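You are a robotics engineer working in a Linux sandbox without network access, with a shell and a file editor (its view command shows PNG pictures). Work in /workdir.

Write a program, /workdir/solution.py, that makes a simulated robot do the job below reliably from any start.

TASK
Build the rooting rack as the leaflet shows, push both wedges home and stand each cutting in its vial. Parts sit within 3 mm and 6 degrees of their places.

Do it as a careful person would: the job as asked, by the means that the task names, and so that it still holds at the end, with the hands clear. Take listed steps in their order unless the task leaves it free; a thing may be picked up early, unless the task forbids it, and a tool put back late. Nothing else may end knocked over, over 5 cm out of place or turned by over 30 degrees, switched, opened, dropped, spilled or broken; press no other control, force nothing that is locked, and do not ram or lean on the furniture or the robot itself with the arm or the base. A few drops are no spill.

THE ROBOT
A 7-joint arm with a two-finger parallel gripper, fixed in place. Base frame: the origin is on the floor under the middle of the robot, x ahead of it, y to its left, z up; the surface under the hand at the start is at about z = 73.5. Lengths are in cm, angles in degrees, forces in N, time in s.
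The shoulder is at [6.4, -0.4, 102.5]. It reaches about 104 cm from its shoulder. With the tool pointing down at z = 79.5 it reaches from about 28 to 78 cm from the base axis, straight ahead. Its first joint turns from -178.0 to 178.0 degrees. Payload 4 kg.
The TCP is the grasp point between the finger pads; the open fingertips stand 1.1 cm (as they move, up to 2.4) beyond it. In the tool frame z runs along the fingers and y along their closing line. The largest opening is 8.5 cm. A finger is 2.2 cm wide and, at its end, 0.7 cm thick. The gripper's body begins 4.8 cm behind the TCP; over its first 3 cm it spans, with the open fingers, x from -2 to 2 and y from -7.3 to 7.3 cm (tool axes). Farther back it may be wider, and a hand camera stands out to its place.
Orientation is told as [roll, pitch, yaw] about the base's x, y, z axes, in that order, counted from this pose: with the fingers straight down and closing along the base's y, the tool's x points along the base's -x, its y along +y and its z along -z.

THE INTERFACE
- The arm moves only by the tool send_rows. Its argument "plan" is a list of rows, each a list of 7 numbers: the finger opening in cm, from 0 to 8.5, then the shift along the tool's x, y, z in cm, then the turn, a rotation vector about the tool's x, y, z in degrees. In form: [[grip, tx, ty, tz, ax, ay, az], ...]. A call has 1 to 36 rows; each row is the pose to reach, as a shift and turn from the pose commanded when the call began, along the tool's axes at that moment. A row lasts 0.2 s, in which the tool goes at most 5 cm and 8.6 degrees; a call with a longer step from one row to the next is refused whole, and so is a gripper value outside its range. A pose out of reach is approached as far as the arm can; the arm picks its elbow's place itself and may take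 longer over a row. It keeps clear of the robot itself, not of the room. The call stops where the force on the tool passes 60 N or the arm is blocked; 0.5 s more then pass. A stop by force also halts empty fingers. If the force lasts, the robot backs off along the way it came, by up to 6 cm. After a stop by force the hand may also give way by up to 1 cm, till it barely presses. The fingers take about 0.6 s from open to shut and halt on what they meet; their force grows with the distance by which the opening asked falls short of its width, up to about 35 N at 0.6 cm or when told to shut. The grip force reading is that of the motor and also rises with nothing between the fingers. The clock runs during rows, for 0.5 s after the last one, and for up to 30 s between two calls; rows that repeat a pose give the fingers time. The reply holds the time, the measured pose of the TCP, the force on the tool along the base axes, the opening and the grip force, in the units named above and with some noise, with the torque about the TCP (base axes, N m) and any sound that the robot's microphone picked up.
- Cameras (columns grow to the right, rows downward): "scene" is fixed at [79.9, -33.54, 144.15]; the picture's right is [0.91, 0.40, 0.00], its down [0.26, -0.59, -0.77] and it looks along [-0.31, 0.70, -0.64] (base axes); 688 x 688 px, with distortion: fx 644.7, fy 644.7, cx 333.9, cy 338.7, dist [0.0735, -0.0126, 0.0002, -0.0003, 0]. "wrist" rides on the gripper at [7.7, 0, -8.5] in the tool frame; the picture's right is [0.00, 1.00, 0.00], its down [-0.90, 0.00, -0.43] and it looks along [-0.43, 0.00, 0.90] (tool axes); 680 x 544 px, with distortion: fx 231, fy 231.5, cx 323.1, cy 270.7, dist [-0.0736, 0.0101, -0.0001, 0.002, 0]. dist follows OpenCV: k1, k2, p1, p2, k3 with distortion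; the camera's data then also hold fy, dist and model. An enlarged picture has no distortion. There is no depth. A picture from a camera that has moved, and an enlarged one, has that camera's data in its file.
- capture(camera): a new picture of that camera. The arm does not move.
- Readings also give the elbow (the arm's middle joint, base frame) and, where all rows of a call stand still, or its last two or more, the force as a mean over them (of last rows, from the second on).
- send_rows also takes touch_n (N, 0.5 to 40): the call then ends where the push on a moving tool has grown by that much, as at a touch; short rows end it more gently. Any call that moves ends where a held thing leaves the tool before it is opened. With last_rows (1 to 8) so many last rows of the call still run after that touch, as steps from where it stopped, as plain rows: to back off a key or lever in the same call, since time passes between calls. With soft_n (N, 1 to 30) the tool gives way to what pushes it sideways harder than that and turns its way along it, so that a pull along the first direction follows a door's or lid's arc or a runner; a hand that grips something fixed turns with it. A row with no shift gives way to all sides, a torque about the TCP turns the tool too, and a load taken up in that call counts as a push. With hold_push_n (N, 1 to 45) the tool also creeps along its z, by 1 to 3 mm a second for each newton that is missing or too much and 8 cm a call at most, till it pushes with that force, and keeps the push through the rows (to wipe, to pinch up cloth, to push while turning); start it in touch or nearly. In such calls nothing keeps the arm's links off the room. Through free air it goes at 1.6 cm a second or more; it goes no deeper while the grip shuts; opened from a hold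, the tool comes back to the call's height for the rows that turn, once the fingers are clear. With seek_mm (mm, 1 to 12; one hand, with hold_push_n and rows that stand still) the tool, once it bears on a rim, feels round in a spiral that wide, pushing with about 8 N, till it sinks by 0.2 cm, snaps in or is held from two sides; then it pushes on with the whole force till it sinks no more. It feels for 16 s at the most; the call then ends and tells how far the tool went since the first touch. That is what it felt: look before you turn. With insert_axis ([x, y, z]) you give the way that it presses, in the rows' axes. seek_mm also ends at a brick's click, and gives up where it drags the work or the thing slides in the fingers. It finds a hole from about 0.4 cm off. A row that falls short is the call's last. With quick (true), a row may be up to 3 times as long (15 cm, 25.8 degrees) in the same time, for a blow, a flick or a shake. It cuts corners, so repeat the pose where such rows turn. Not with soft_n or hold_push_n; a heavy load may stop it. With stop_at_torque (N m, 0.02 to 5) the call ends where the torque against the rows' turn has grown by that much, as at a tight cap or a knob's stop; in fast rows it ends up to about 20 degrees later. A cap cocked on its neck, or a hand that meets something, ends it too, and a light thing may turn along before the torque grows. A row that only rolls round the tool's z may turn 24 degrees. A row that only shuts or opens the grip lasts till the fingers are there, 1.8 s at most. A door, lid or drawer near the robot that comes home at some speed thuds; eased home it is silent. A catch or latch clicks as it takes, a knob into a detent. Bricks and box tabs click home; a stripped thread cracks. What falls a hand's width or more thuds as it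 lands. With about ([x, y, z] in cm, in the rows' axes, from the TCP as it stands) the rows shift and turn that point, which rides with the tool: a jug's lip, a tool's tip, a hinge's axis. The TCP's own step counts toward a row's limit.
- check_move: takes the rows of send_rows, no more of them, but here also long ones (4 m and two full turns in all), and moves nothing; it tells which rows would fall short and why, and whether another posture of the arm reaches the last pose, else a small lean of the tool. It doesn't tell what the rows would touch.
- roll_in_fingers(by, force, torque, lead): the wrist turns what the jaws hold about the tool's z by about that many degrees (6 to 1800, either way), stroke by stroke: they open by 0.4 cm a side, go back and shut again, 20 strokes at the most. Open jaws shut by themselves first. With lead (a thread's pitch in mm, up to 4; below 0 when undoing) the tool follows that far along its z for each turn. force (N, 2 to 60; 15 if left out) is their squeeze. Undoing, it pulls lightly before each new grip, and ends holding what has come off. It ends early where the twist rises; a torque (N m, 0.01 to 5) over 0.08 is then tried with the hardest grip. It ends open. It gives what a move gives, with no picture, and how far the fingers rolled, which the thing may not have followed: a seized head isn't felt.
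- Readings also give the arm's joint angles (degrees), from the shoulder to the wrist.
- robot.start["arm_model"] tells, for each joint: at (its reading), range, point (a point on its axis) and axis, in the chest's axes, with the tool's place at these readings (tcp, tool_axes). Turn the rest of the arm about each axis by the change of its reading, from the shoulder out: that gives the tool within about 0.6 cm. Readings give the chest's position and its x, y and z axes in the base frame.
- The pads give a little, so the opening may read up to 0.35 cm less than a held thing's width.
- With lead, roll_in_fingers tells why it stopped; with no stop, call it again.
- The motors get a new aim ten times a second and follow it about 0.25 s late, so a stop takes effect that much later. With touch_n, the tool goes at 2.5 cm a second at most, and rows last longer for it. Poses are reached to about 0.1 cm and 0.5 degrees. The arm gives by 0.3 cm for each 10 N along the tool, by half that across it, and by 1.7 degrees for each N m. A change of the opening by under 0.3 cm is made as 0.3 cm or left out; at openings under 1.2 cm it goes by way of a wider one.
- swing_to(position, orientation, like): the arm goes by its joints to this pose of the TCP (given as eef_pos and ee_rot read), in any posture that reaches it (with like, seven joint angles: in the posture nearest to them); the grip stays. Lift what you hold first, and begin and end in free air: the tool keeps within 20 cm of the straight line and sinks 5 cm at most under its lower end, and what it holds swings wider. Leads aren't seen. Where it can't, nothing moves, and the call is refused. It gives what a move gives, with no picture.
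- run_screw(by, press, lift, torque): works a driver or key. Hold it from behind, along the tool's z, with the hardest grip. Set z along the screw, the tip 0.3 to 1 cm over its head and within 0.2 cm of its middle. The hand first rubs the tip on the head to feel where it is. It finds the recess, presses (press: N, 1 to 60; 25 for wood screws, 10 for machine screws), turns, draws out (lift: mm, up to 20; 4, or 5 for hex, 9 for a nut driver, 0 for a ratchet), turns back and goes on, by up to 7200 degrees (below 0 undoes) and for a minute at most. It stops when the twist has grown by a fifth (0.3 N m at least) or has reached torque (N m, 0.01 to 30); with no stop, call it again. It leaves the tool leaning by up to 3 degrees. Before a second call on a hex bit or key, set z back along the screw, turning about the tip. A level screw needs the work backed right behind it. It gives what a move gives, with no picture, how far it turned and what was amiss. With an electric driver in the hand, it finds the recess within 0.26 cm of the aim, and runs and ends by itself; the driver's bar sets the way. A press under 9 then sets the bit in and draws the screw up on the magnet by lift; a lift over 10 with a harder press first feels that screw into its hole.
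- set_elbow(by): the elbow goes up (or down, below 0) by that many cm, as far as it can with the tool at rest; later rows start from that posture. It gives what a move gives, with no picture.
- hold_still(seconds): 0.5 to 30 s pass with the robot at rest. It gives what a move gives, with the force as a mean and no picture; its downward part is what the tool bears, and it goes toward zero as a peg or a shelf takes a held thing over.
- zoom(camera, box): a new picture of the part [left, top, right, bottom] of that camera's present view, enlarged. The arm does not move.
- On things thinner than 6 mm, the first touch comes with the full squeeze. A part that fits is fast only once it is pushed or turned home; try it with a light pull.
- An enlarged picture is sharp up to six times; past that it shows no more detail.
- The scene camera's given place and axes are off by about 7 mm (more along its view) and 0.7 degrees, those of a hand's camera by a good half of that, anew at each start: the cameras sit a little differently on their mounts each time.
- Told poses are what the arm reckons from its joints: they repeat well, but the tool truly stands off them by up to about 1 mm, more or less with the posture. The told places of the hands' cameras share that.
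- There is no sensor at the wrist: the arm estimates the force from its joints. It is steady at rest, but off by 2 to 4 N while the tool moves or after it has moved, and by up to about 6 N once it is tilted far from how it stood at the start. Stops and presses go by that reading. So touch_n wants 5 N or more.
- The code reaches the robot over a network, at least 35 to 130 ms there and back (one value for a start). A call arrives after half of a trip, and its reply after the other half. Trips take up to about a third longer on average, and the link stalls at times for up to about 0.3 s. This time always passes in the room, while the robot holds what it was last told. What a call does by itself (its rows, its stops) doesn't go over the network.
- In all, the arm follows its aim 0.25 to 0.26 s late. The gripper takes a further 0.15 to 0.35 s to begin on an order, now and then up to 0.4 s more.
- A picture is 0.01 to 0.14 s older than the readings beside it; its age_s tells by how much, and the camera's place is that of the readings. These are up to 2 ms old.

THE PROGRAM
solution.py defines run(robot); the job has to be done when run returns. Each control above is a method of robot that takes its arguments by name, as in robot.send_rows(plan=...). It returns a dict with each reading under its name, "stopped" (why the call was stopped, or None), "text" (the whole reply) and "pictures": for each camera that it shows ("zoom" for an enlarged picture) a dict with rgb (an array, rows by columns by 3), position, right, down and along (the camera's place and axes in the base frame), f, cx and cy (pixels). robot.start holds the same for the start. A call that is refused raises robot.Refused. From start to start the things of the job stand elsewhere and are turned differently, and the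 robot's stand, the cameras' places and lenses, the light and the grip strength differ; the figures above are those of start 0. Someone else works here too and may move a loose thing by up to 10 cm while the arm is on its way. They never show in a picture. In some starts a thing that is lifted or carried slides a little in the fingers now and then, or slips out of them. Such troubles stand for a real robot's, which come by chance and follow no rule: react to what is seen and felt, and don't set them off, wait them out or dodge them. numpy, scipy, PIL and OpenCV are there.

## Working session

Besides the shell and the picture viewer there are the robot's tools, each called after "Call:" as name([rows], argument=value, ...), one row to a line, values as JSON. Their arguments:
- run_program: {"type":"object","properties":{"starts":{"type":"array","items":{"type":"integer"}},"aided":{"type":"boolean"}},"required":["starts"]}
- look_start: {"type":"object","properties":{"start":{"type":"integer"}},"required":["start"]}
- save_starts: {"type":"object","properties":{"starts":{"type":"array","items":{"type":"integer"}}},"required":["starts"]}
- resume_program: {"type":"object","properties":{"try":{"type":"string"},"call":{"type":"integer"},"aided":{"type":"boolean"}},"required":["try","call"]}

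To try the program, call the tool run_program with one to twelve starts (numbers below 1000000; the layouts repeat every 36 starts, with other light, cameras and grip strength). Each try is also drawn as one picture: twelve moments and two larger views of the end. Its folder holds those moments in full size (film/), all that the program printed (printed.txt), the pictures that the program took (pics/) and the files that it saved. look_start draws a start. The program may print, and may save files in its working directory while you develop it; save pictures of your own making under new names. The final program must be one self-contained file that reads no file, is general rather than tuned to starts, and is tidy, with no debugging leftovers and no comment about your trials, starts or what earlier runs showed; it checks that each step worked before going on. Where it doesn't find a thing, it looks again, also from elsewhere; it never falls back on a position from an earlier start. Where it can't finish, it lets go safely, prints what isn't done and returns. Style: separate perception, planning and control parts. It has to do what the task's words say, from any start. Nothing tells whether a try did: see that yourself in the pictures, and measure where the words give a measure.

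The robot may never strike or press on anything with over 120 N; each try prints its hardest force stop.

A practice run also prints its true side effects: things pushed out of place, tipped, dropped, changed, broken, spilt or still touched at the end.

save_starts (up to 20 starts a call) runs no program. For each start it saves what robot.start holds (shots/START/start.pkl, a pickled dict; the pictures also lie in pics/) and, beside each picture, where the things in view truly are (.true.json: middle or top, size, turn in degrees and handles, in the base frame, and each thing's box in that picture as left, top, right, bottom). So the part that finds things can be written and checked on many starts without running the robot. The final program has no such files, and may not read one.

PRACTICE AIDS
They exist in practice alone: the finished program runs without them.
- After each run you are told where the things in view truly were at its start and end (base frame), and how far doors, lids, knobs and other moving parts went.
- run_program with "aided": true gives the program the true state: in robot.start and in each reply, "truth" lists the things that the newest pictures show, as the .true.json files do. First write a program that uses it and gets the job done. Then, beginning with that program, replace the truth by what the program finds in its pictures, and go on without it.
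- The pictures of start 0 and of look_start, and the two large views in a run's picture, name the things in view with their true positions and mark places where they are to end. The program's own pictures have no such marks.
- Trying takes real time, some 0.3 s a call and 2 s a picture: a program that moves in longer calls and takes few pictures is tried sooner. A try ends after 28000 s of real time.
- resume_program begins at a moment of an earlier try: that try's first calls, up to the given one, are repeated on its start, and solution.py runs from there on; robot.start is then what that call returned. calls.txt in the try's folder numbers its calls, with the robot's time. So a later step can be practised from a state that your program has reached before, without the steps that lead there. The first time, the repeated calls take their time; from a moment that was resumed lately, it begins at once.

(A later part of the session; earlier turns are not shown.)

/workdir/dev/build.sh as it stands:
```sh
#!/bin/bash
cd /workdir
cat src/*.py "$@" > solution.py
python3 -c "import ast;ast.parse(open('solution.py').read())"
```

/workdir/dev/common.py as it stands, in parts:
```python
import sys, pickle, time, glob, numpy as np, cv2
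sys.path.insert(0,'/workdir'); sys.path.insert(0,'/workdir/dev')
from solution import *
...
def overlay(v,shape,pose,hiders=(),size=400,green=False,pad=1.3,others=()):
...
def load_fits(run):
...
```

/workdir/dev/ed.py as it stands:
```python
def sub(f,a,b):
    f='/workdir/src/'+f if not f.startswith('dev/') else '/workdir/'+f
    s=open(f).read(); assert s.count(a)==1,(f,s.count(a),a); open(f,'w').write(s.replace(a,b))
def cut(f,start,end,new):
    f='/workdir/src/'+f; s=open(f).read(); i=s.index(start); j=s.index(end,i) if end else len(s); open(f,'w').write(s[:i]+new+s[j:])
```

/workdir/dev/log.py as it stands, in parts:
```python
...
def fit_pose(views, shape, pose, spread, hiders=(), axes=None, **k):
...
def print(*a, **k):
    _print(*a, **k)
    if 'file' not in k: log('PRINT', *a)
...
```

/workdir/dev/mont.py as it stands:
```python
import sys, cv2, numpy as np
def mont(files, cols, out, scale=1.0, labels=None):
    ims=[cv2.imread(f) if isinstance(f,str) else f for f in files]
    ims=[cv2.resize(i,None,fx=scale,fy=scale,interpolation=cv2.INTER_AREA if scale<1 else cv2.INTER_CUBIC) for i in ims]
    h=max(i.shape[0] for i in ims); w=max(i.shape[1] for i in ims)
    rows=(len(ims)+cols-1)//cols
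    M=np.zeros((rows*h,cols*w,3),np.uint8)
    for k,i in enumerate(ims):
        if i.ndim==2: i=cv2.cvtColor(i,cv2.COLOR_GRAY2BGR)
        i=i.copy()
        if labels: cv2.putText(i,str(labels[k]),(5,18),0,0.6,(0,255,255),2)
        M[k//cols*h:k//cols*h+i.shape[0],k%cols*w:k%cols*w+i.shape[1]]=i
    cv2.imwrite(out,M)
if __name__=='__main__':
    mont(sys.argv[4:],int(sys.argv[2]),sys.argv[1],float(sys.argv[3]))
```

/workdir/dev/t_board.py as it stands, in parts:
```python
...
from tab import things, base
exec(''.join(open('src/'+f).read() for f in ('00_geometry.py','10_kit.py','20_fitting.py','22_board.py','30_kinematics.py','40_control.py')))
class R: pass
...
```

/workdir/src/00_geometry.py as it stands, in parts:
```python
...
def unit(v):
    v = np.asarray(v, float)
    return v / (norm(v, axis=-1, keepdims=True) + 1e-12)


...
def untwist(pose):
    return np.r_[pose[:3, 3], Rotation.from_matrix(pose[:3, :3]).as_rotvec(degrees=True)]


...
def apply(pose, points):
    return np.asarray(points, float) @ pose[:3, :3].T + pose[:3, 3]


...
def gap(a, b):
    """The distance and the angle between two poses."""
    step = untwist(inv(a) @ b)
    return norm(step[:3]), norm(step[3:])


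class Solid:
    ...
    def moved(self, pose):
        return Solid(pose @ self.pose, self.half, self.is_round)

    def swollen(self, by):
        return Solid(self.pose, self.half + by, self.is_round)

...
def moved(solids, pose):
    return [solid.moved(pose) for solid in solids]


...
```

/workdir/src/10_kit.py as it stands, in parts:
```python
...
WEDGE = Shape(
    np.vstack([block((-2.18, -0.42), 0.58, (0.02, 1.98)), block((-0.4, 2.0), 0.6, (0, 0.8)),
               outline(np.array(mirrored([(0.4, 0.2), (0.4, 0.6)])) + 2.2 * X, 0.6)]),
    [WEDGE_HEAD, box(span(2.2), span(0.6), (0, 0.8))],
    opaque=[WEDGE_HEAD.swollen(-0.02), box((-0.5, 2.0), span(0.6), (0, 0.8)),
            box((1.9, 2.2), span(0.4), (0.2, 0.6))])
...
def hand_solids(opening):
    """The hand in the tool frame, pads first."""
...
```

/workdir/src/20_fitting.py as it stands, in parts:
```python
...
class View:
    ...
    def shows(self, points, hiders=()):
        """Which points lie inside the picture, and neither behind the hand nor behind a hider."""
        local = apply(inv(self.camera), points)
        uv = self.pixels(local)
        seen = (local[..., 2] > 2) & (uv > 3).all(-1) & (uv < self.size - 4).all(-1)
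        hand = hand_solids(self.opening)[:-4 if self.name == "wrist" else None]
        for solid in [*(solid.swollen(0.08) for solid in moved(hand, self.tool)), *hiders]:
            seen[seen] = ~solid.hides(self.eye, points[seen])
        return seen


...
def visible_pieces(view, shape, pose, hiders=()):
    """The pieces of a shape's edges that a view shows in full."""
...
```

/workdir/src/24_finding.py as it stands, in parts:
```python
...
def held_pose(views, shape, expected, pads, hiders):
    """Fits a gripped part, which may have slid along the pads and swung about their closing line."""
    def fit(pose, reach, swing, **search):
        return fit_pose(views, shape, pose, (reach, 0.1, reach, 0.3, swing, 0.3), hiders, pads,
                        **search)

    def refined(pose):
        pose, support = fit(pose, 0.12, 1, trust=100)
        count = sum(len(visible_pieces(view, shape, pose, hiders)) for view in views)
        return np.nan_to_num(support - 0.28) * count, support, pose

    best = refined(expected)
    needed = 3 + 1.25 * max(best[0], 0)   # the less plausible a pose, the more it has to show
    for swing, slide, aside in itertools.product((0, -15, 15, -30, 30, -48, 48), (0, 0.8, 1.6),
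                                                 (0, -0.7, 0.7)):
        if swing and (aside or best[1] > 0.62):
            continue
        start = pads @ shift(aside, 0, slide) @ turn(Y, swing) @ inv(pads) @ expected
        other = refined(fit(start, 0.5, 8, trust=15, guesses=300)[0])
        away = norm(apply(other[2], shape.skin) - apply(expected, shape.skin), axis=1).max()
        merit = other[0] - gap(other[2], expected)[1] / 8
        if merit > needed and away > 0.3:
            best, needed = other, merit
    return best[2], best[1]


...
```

View /workdir/view/a.png

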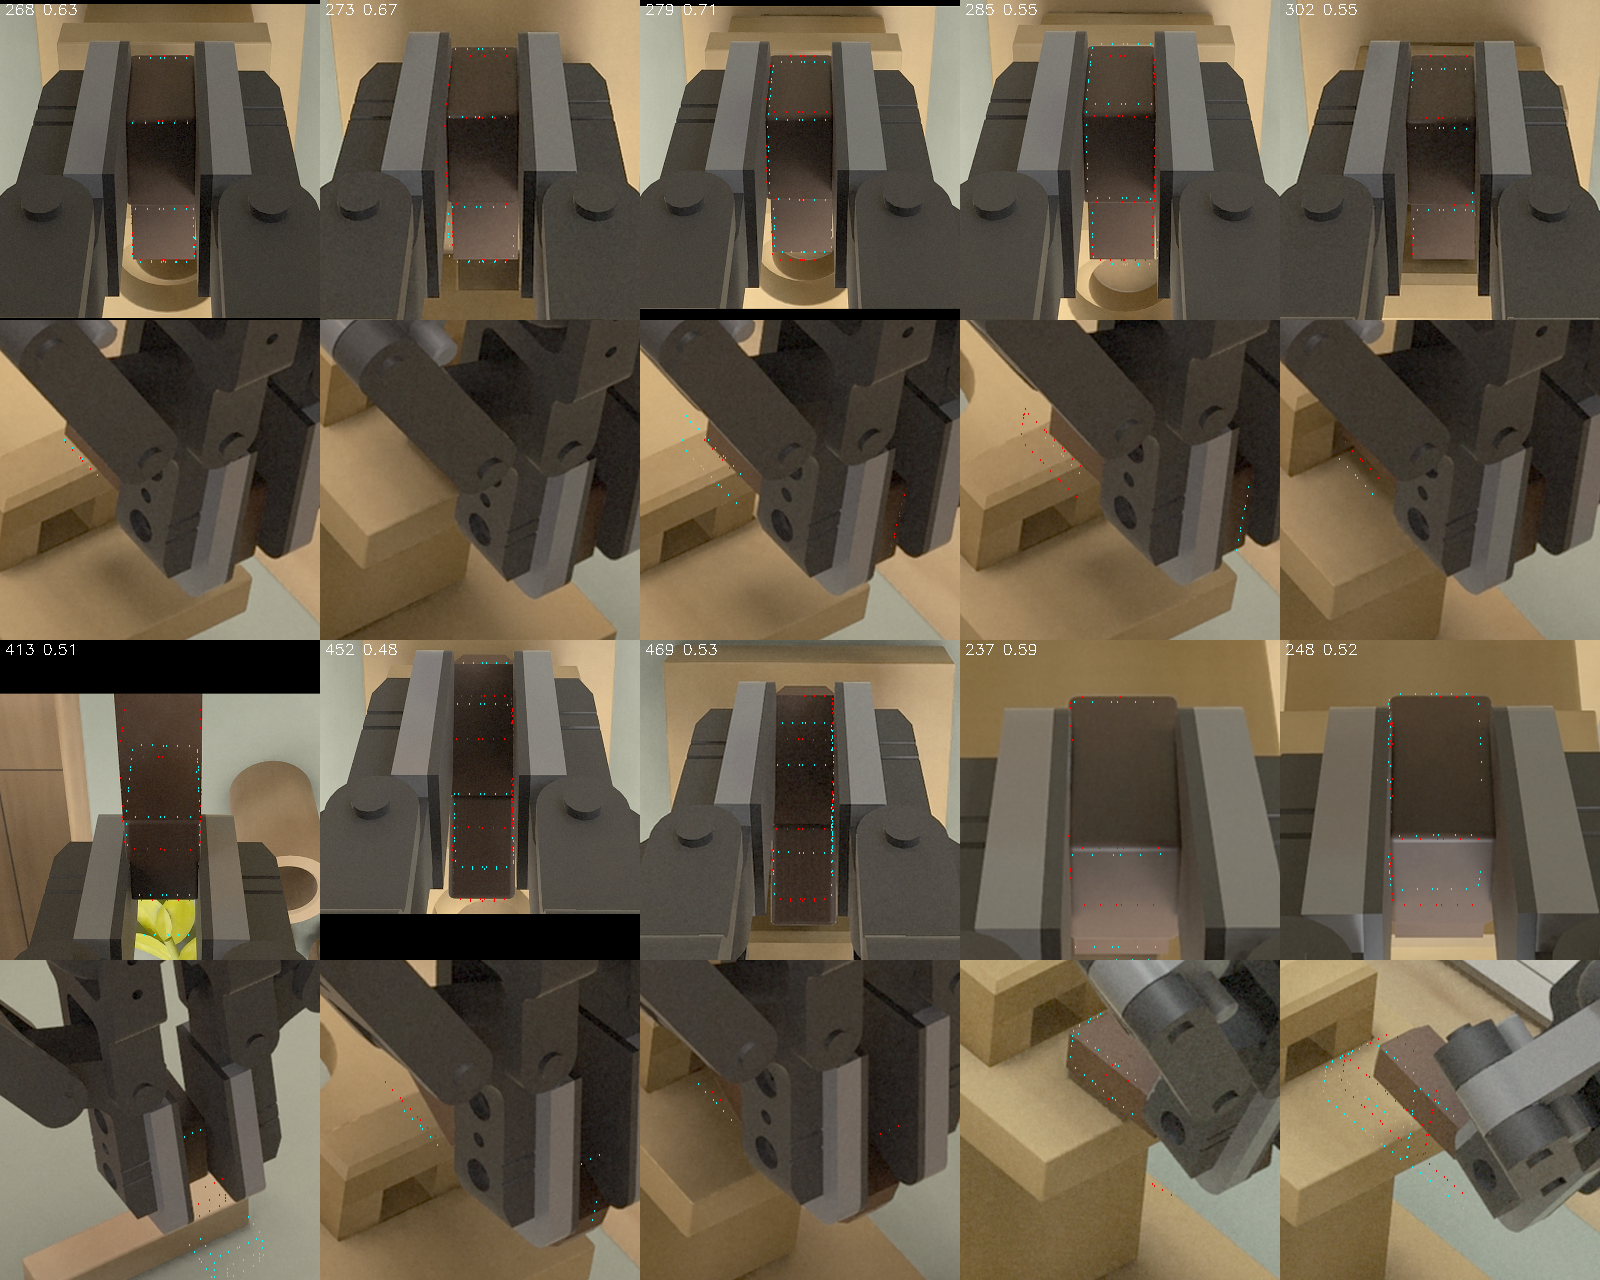

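```bash
cd /workdir; cat > dev/t_x.py <<'E'
from common import *
ims=[]
for run in ('051_start13','051_start14','051_start16','051_start8'):
    F=load_fits(run)
    fs=[f for f in F if f['who']=='confirm' and f['name']=='WEDGE']; f=fs[3]
    g=[f for f in F if f['who']=='check_seated' and f['name']=='WEDGE'][0]
    for v,h in ((f['get']()[1],f),(g['get']()[1],g),(g['get']()[2],g)):
        v.rgb=255*(v.rgb/255)**0.6; ims.append(overlay(v,WEDGE,h['out'],h['hiders'],420,pad=1.1))
cv2.imwrite('view/a.png',np.hstack([np.vstack(ims[i:i+3]) for i in range(0,12,3)]))
E
dev/py dev/t_x.py
```

```text
(no output)
```

View /workdir/view/a.png

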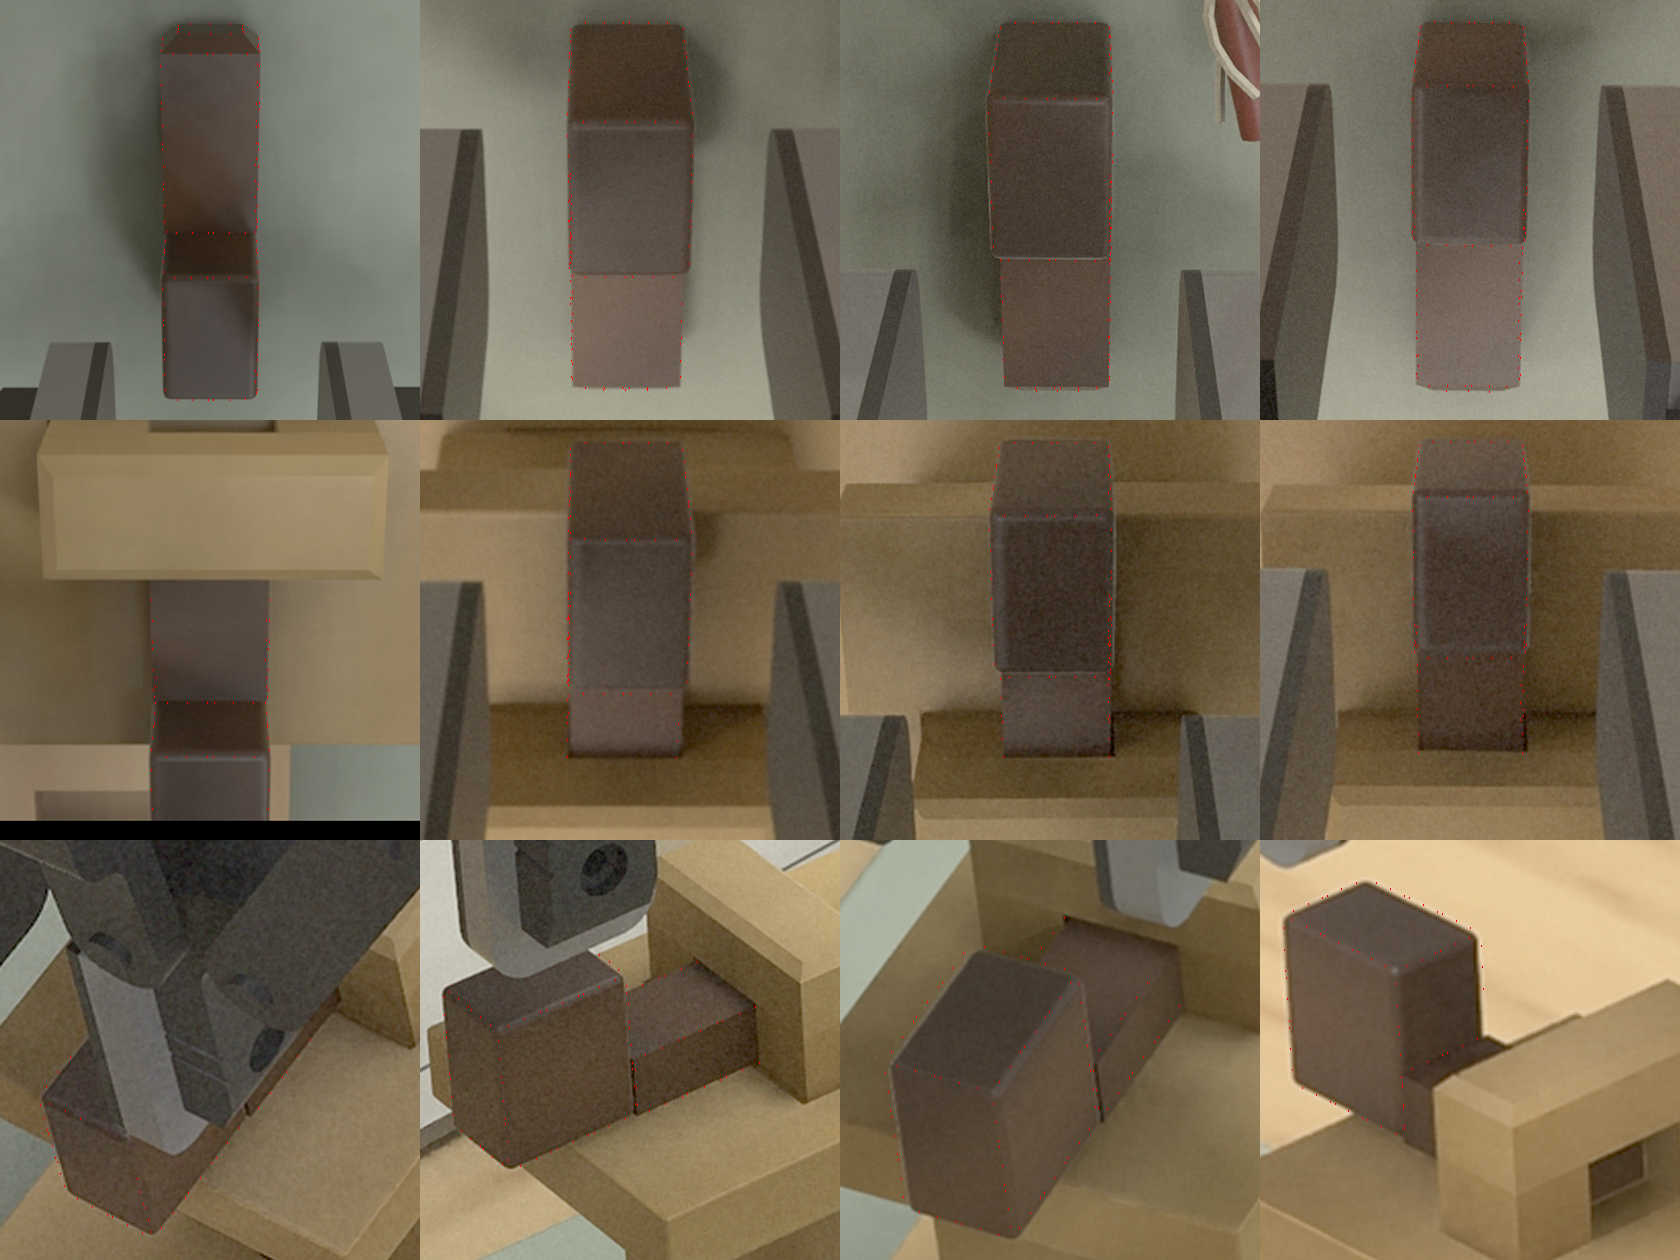

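```bash
cd /workdir; cat > dev/t_j.py <<'E'
from common import *
from multiprocessing import Pool
def work(run):
    out=[]; F=load_fits(run); n=0
    for i,f in enumerate(F):
        if f['who']=='confirm': n=0
        if f['who']!='in_hand': continue
        n+=1; sh=f['shape']; A=f['axes']
        away=norm(apply(f['out'],sh.skin)-apply(f['pose'],sh.skin),axis=1).max()
        if away<0.3: continue
        V=f['get'](); r=[]
        for p in (f['pose'],f['out']):
            po,s=fit_pose(V,sh,p,(0.12,0.1,0.12,0.3,1,0.3),f['hiders'],A,trust=100)
            r+=[s,*[len(visible_pieces(v,sh,po,f['hiders'])) for v in (V[1],V[-1])]]
        d=untwist(inv(A)@f['out']@inv(f['pose'])@A); g=-A[2,:3]; g=unit(g*(1,0,1))
        out.append(f"{run[1:3]}_{run[9:]} {f['calls'][0]} {f['name'][:3]} n{n} down{d[:3]@g:.2f} side{np.cross(g,d[:3])[1]:.2f} rot{d[4]:.0f} | {r[0]:.2f} {r[1]}+{r[2]} > {r[3]:.2f} {r[4]}+{r[5]}")
    return out
if __name__=='__main__':
    runs=[os.path.basename(p) for p in sorted(glob.glob('runs/05[01]_*'))]
    L=sum(Pool(2).map(work,runs,1),[]); print('\n'.join(sorted((l for l in L if not (l.startswith('50') and ' VIA ' in l)),key=lambda l:l.split()[2])))
E
OMP_NUM_THREADS=1 dev/py dev/t_j.py
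```

```text
50_11 156 CHE n1 down0.28 side-0.04 rot-1 | 0.57 59+100 > 0.68 59+100
51_19 73 CHE n1 down1.42 side-0.01 rot1 | 0.40 48+54 > 0.71 51+62
51_21 44 CHE n2 down0.29 side0.03 rot-0 | 0.51 37+52 > 0.63 39+54
51_21 74 CHE n1 down1.56 side0.14 rot0 | 0.40 61+56 > 0.69 63+69
50_11 581 CUT n1 down0.62 side-0.01 rot2 | 0.29 28+36 > 0.62 30+38
50_11 588 CUT n2 down0.28 side-1.04 rot-2 | 0.29 28+0 > 0.43 14+0
50_11 598 CUT n4 down-0.44 side0.31 rot16 | 0.19 28+0 > 0.42 27+0
50_11 721 CUT n1 down1.14 side-0.05 rot1 | 0.19 25+36 > 0.60 30+38
50_11 918 CUT n1 down0.74 side0.01 rot1 | 0.25 37+40 > 0.61 33+37
50_11 925 CUT n2 down0.73 side0.08 rot1 | 0.22 35+4 > 0.80 32+5
50_12 551 CUT n3 down-0.30 side0.08 rot0 | 0.63 24+0 > 0.77 26+0
50_12 612 CUT n1 down1.16 side-0.05 rot-0 | 0.16 28+15 > 0.70 32+12
50_12 619 CUT n2 down-0.60 side-0.02 rot5 | 0.20 28+11 > 0.36 28+12
50_12 630 CUT n4 down0.69 side0.55 rot5 | 0.22 30+10 > 0.42 32+5
50_12 640 CUT n6 down0.98 side-0.09 rot6 | 0.27 32+6 > 0.38 32+4
50_12 650 CUT n8 down1.39 side-0.17 rot7 | 0.17 32+6 > 0.39 32+2
50_12 660 CUT n10 down1.40 side-0.33 rot7 | 0.17 32+4 > 0.42 32+0
50_12 670 CUT n12 down1.60 side-0.68 rot-7 | 0.14 32+3 > 0.34 36+5
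50_12 680 CUT n14 down0.18 side-1.21 rot18 | 0.23 36+2 > 0.42 32+2
50_13 571 CUT n1 down1.12 side-0.04 rot1 | 0.34 42+24 > 0.69 46+27
50_18 714 CUT n1 down-0.29 side0.22 rot1 | 0.38 26+6 > 0.76 26+4
50_6 562 CUT n1 down0.22 side0.27 rot-14 | 0.56 31+31 > 0.65 33+31
50_6 807 CUT n1 down0.41 side-0.00 rot0 | 0.47 33+31 > 0.70 37+38
50_8 393 CUT n1 down0.52 side0.11 rot0 | 0.20 34+33 > 0.57 32+32
50_8 398 CUT n2 down0.56 side0.08 rot-0 | 0.29 33+37 > 0.72 34+38
50_8 404 CUT n3 down0.55 side0.08 rot-0 | 0.30 33+37 > 0.72 34+38
50_9 500 CUT n1 down0.83 side-0.04 rot1 | 0.35 42+34 > 0.71 44+36
50_9 689 CUT n1 down0.48 side-0.22 rot3 | 0.44 41+1 > 0.83 46+3
51_14 567 CUT n1 down0.14 side0.24 rot-13 | 0.53 31+19 > 0.63 33+20
51_15 76 CUT n1 down0.36 side-0.10 rot-1 | 0.26 30+0 > 0.48 31+0
51_18 523 CUT n2 down0.01 side-0.26 rot1 | 0.55 8+30 > 0.72 8+30
51_18 529 CUT n3 down-0.02 side0.24 rot1 | 0.39 32+24 > 0.49 32+24
51_18 562 CUT n2 down-0.23 side0.03 rot1 | 0.33 31+6 > 0.72 25+6
51_18 568 CUT n3 down0.36 side-0.00 rot-0 | 0.22 25+0 > 0.66 24+0
51_18 692 CUT n2 down-0.26 side-0.10 rot1 | 0.48 25+6 > 0.60 27+5
51_21 570 CUT n1 down-0.04 side-0.30 rot11 | 0.59 25+0 > 0.68 30+0
51_8 600 CUT n1 down1.33 side0.36 rot3 | 0.39 25+12 > 0.46 31+16
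50_13 208 RAI n3 down-0.04 side-0.00 rot4 | 0.22 9+19 > 0.62 14+20
50_13 215 RAI n4 down-0.04 side-0.03 rot4 | 0.23 20+19 > 0.61 23+19
50_6 146 RAI n1 down0.67 side-0.07 rot1 | 0.25 47+67 > 0.76 46+69
50_6 109 SLA n1 down-0.07 side0.16 rot3 | 0.53 25+24 > 0.76 28+24
50_9 113 SLA n2 down0.34 side0.06 rot0 | 0.55 22+28 > 0.70 23+28
51_13 132 SLA n2 down0.27 side0.01 rot1 | 0.50 11+21 > 0.74 11+22
51_21 410 VIA n1 down1.21 side0.13 rot-0 | 0.30 109+87 > 0.49 112+91
51_21 496 VIA n1 down0.06 side-1.63 rot1 | 0.35 112+4 > 0.39 116+0
51_8 432 VIA n3 down0.39 side-0.00 rot-0 | 0.39 39+29 > 0.61 38+30
51_8 488 VIA n1 down1.36 side-0.10 rot0 | 0.37 107+77 > 0.51 110+83
50_14 272 WED n3 down0.97 side-0.75 rot5 | 0.28 13+13 > 0.42 7+4
50_15 275 WED n3 down0.00 side0.80 rot-32 | 0.36 23+14 > 0.51 30+23
50_18 213 WED n3 down0.83 side-0.52 rot3 | 0.43 7+9 > 0.59 9+5
51_14 188 WED n2 down0.24 side-0.07 rot1 | 0.38 17+13 > 0.56 25+13
51_14 239 WED n3 down-0.12 side0.72 rot2 | 0.17 10+13 > 0.44 23+8
51_15 267 WED n3 down-0.65 side0.29 rot-12 | 0.45 7+11 > 0.48 32+26
51_16 242 WED n3 down1.45 side0.54 rot-35 | 0.38 7+9 > 0.50 15+14
51_17 234 WED n2 down1.09 side-1.44 rot10 | 0.44 8+9 > 0.59 14+5
51_17 245 WED n4 down-0.21 side0.67 rot-4 | 0.37 17+24 > 0.51 16+20
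51_17 251 WED n5 down-0.72 side0.33 rot-4 | 0.33 15+22 > 0.47 15+16
51_17 257 WED n6 down0.27 side0.61 rot-2 | 0.28 17+16 > 0.65 22+11
51_19 273 WED n2 down0.63 side-0.50 rot-1 | 0.61 11+0 > 0.68 17+0
51_19 279 WED n3 down-0.55 side0.54 rot-2 | 0.48 21+8 > 0.71 17+5
51_19 285 WED n4 down0.67 side-0.63 rot2 | 0.52 16+2 > 0.58 26+8
51_19 302 WED n7 down-0.59 side0.60 rot1 | 0.21 10+2 > 0.55 8+2
51_19 413 WED n1 down-0.45 side1.49 rot0 | 0.26 21+14 > 0.51 19+4
51_19 419 WED n2 down-0.60 side0.95 rot-14 | 0.46 24+4 > 0.58 26+3
51_19 452 WED n1 down-0.05 side-0.64 rot-1 | 0.33 22+4 > 0.48 31+3
51_19 469 WED n4 down-0.33 side0.65 rot2 | 0.46 24+2 > 0.53 28+2
```

```bash
cd /workdir; sed -n '/^def outline/,/^class Shape/p' src/00_geometry.py | head -60; python3 - <<'E'
import sys; sys.path.insert(0,'/workdir/dev')
from ed import *
sub('20_fitting.py','''        hand = hand_solids(self.opening)[:-4 if self.name == "wrist" else None]
        for solid in [*(solid.swollen(0.08) for solid in moved(hand, self.tool)), *hiders]:''','''        hand = hand_solids(self.opening)
        if self.name == "wrist":  # it sees all that is between the fingers, and not its own housing
            hand = hand_solids(self.opening + 0.4)[:-4]
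        for solid in [*(solid.swollen(0.08) for solid in moved(hand, self.tool)), *hiders]:''')
sub('24_finding.py','''        merit = other[0] - gap(other[2], expected)[1] / 8
''','''        slid = (other[2] @ inv(expected) @ pads - pads)[:3, 3]  # things slide downwards
        astray = max(0, norm(slid[:2]) - 0.3) + max(0, slid[2] - 0.15)
        merit = other[0] - gap(other[2], expected)[1] / 8 - 8 * astray
''')
E
dev/build.sh; cat > dev/t_wh.py <<'E'
from common import *
from multiprocessing import Pool
KIND=sys.argv[1]
def cases(run):
    F=load_fits(run); out=[]; n=9
    for f in F:
        if f['who']=='confirm': n=0
        if f['who']=='in_hand' and f['name']==KIND:
            n+=1
            if n==1: rel=inv(f['axes'])@f['pose']
            if n<=4: out.append((f,f['axes']@rel,n))
    return out
def work(run):
    res=[]
    for f,exp,n in cases(run):
        V=f['get'](); A=f['axes']; o,s=held_pose(V,f['shape'],exp,A,f['hiders']); d=untwist(inv(A)@o@inv(exp)@A)[[0,2,4]]
        res.append((run[1:3]+'_'+run[9:],f['calls'][0],n,d,s))
    return res
if __name__=='__main__':
    runs=[os.path.basename(p) for a in sys.argv[2:] for p in sorted(glob.glob(f'runs/{a}*'))]
    R=sum(Pool(2).map(work,runs,1),[]); D=np.array([[*r[3],r[4]] for r in R])
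    print(len(R),'med',np.median(D,0),'p80',np.percentile(np.abs(D),80,0),'s p5',np.percentile(D[:,3],5))
    for r in R:
        if np.abs(r[3][:2]).max()>0.17 or abs(r[3][2])>2 or r[4]<0.3: print(*r[:4],round(r[4],2))
E
time OMP_NUM_THREADS=1 timeout 570 dev/py dev/t_wh.py WEDGE 051 050_start14 050_start15 050_start18
```

```text
def outline(corners, length=1.2):
    return np.vstack([line(a, b, length) for a, b in zip(corners, np.roll(corners, -1, 0))])


def rectangle(x, y, z, length=1.2):
    corners = [(x[0], y[0], z), (x[1], y[0], z), (x[1], y[1], z), (x[0], y[1], z)]
    return outline(np.array(corners), length)


def prism(corners, half_depth, length=1.2):
    """The edges of a flat figure extruded to both sides by the vector half_depth."""
    corners = np.array(corners, float)
    return np.vstack([outline(corners + half_depth, length), outline(corners - half_depth, length)]
                     + [line(c - half_depth, c + half_depth, length) for c in corners])


def block(x, half_y, z, length=0.6):
    """The edges of a box."""
    corners = (x[0], 0, z[0]), (x[1], 0, z[0]), (x[1], 0, z[1]), (x[0], 0, z[1])
    return prism(corners, half_y * Y, length)


@dataclass
class Shape:
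89 med [ 0.    0.01 -0.    0.5 ] p80 [0.04 0.03 0.12 0.56] s p5 0.369902449325046
51_14 183 1 [ -0.28   0.83 -12.01] 0.43
51_14 188 2 [-0.11  0.27  0.42] 0.53
51_14 194 3 [ -0.24   0.81 -12.99] 0.46
51_14 239 3 [-0.42  0.52  3.72] 0.51
51_16 242 3 [-0.09  0.27  0.55] 0.58
51_17 193 3 [-0.22  0.38  2.62] 0.68
51_18 238 3 [-0.3   0.6   1.34] 0.67
51_19 425 3 [-0.06 -0.03  0.11] 0.25
50_18 213 3 [-0.34  0.58 -0.82] 0.63
real	1m4.604s
user	2m6.291s
sys	0m0.366s
```

```bash
cd /workdir; cat > dev/t_x.py <<'E'
import sys; sys.argv[1:]=['WEDGE']
from t_wh import *
ims=[]
for run,c in (('051_start14',183),('051_start14',239),('051_start18',238),('050_start18',213)):
    f,exp,n=next(x for x in cases(run) if x[0]['calls'][0]==c); V=f['get'](); A=f['axes']; sh=WEDGE
    o,s=held_pose(V,sh,exp,A,f['hiders']); e,se=fit_pose(V,sh,exp,(0.12,0.1,0.12,0.3,1,0.3),f['hiders'],A,trust=100)
    print(c,round(se,2),[len(visible_pieces(v,sh,e,f['hiders'])) for v in V],round(s,2),[len(visible_pieces(v,sh,o,f['hiders'])) for v in V],untwist(inv(A)@o@inv(exp)@A))
    col=[]
    for v in (V[1],V[-1]):
        v.rgb=255*(v.rgb/255)**0.6; col.append(overlay(v,sh,e,f['hiders'],450,others=[(sh,o)],pad=1.2))
    ims.append(np.vstack(col))
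cv2.imwrite('view/a.png',np.hstack(ims))
E
dev/py dev/t_x.py
```

```text
183 0.33 [30, 30, 13] 0.43 [37, 37, 22] [ -0.28  -0.     0.83   0.07 -12.01   0.18]
239 0.29 [25, 24, 15] 0.51 [23, 22, 10] [-0.42  0.09  0.52  0.01  3.72  0.05]
238 0.41 [22, 22, 9] 0.67 [21, 21, 3] [-0.3  -0.01  0.6   0.    1.34 -0.01]
213 0.39 [23, 23, 9] 0.63 [21, 21, 7] [-0.34 -0.04  0.58 -0.01 -0.82 -0.04]
```

View /workdir/view/a.png

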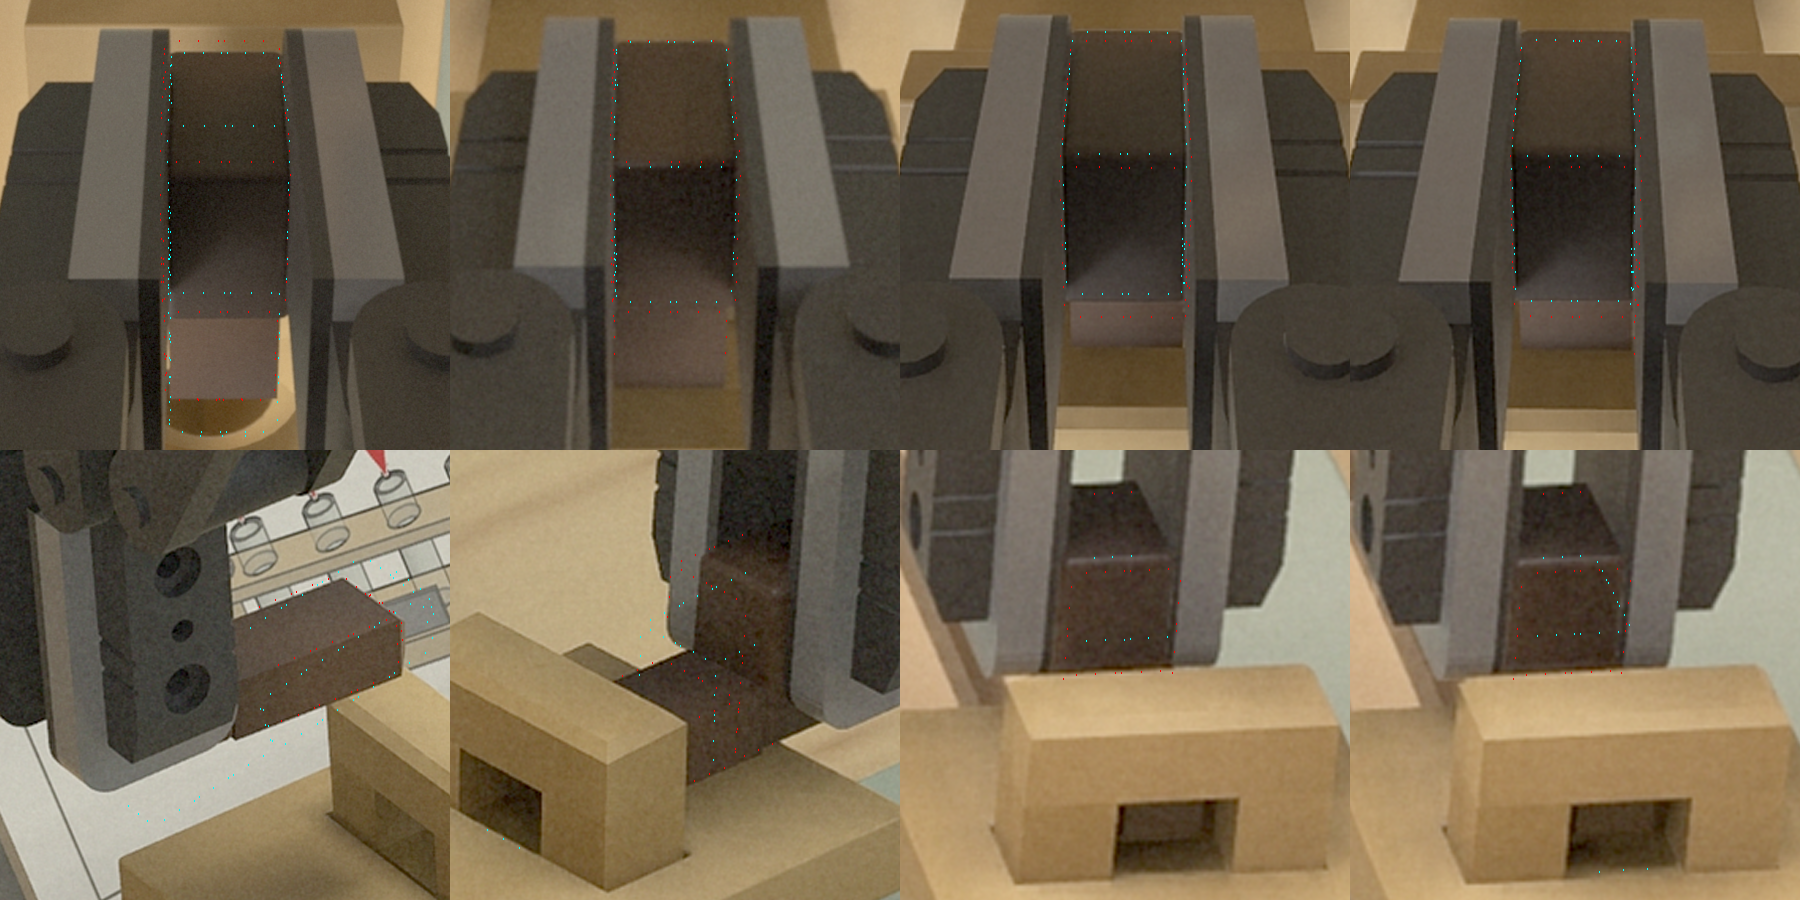

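```bash
cd /workdir; wc -l src/*.py; ls dev runs | head -120
```

```text
   227 src/00_geometry.py
   109 src/10_kit.py
   199 src/12_kinds.py
   172 src/20_fitting.py
    70 src/22_board.py
   188 src/24_finding.py
    44 src/26_leaflet.py
    83 src/30_kinematics.py
    93 src/32_paths.py
   308 src/34_transfers.py
   152 src/40_control.py
   195 src/50_scout.py
   342 src/60_job.py
  2182 total
dev:
brief.sh
build.sh
cal10.pkl
common.py
ed.py
g4.py
gf.py
gs.py
hj.py
hs.py
lg
log.py
m1.py
m2.py
m3.py
meas.py
mont.py
mv.py
py
rs.py
sh.py
show.py
show2.py
showlog.py
st.py
stops.py
t1.py
t_b.py
t_board.py
t_cal.py
t_cork.py
t_cs.py
t_dbg.py
t_find.py
t_h.py
t_h0.py
t_h2.py
t_j.py
t_mv.py
t_plan.py
t_plan2.py
t_rack.py
t_rand.py
t_s.py
t_sc.py
t_sl.py
t_top.py
t_tour.py
t_v.py
t_v2.py
t_v3.py
t_vh.py
t_w.py
t_w2.py
t_wh.py
t_x.py
t_y.py
tab.py
wf.py

runs:
002_start0
004_start8
005_start10
006_start10
007_start10
008_start0
008_start6
009_start1
009_start12
009_start14
009_start15
009_start19
009_start2
009_start22
009_start24
009_start3
009_start5
009_start6
009_start8
010_start1
011_start19
012_start19
013_start19
014_start19
015_start19
016_start19
017_start19
018_start19
019_start19
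020_start19
021_start19
022_start19
023_start1
023_start19
023_start6
024_start1
024_start19
024_start6
025_start0
026_start6
027_start0
028_start1
029_start0
029_start18
029_start2
029_start20
029_start42
029_start9
030_start20
031_start0
031_start2
031_start3
031_start4
031_start42
031_start5
031_start7
031_start9
032_start0
```

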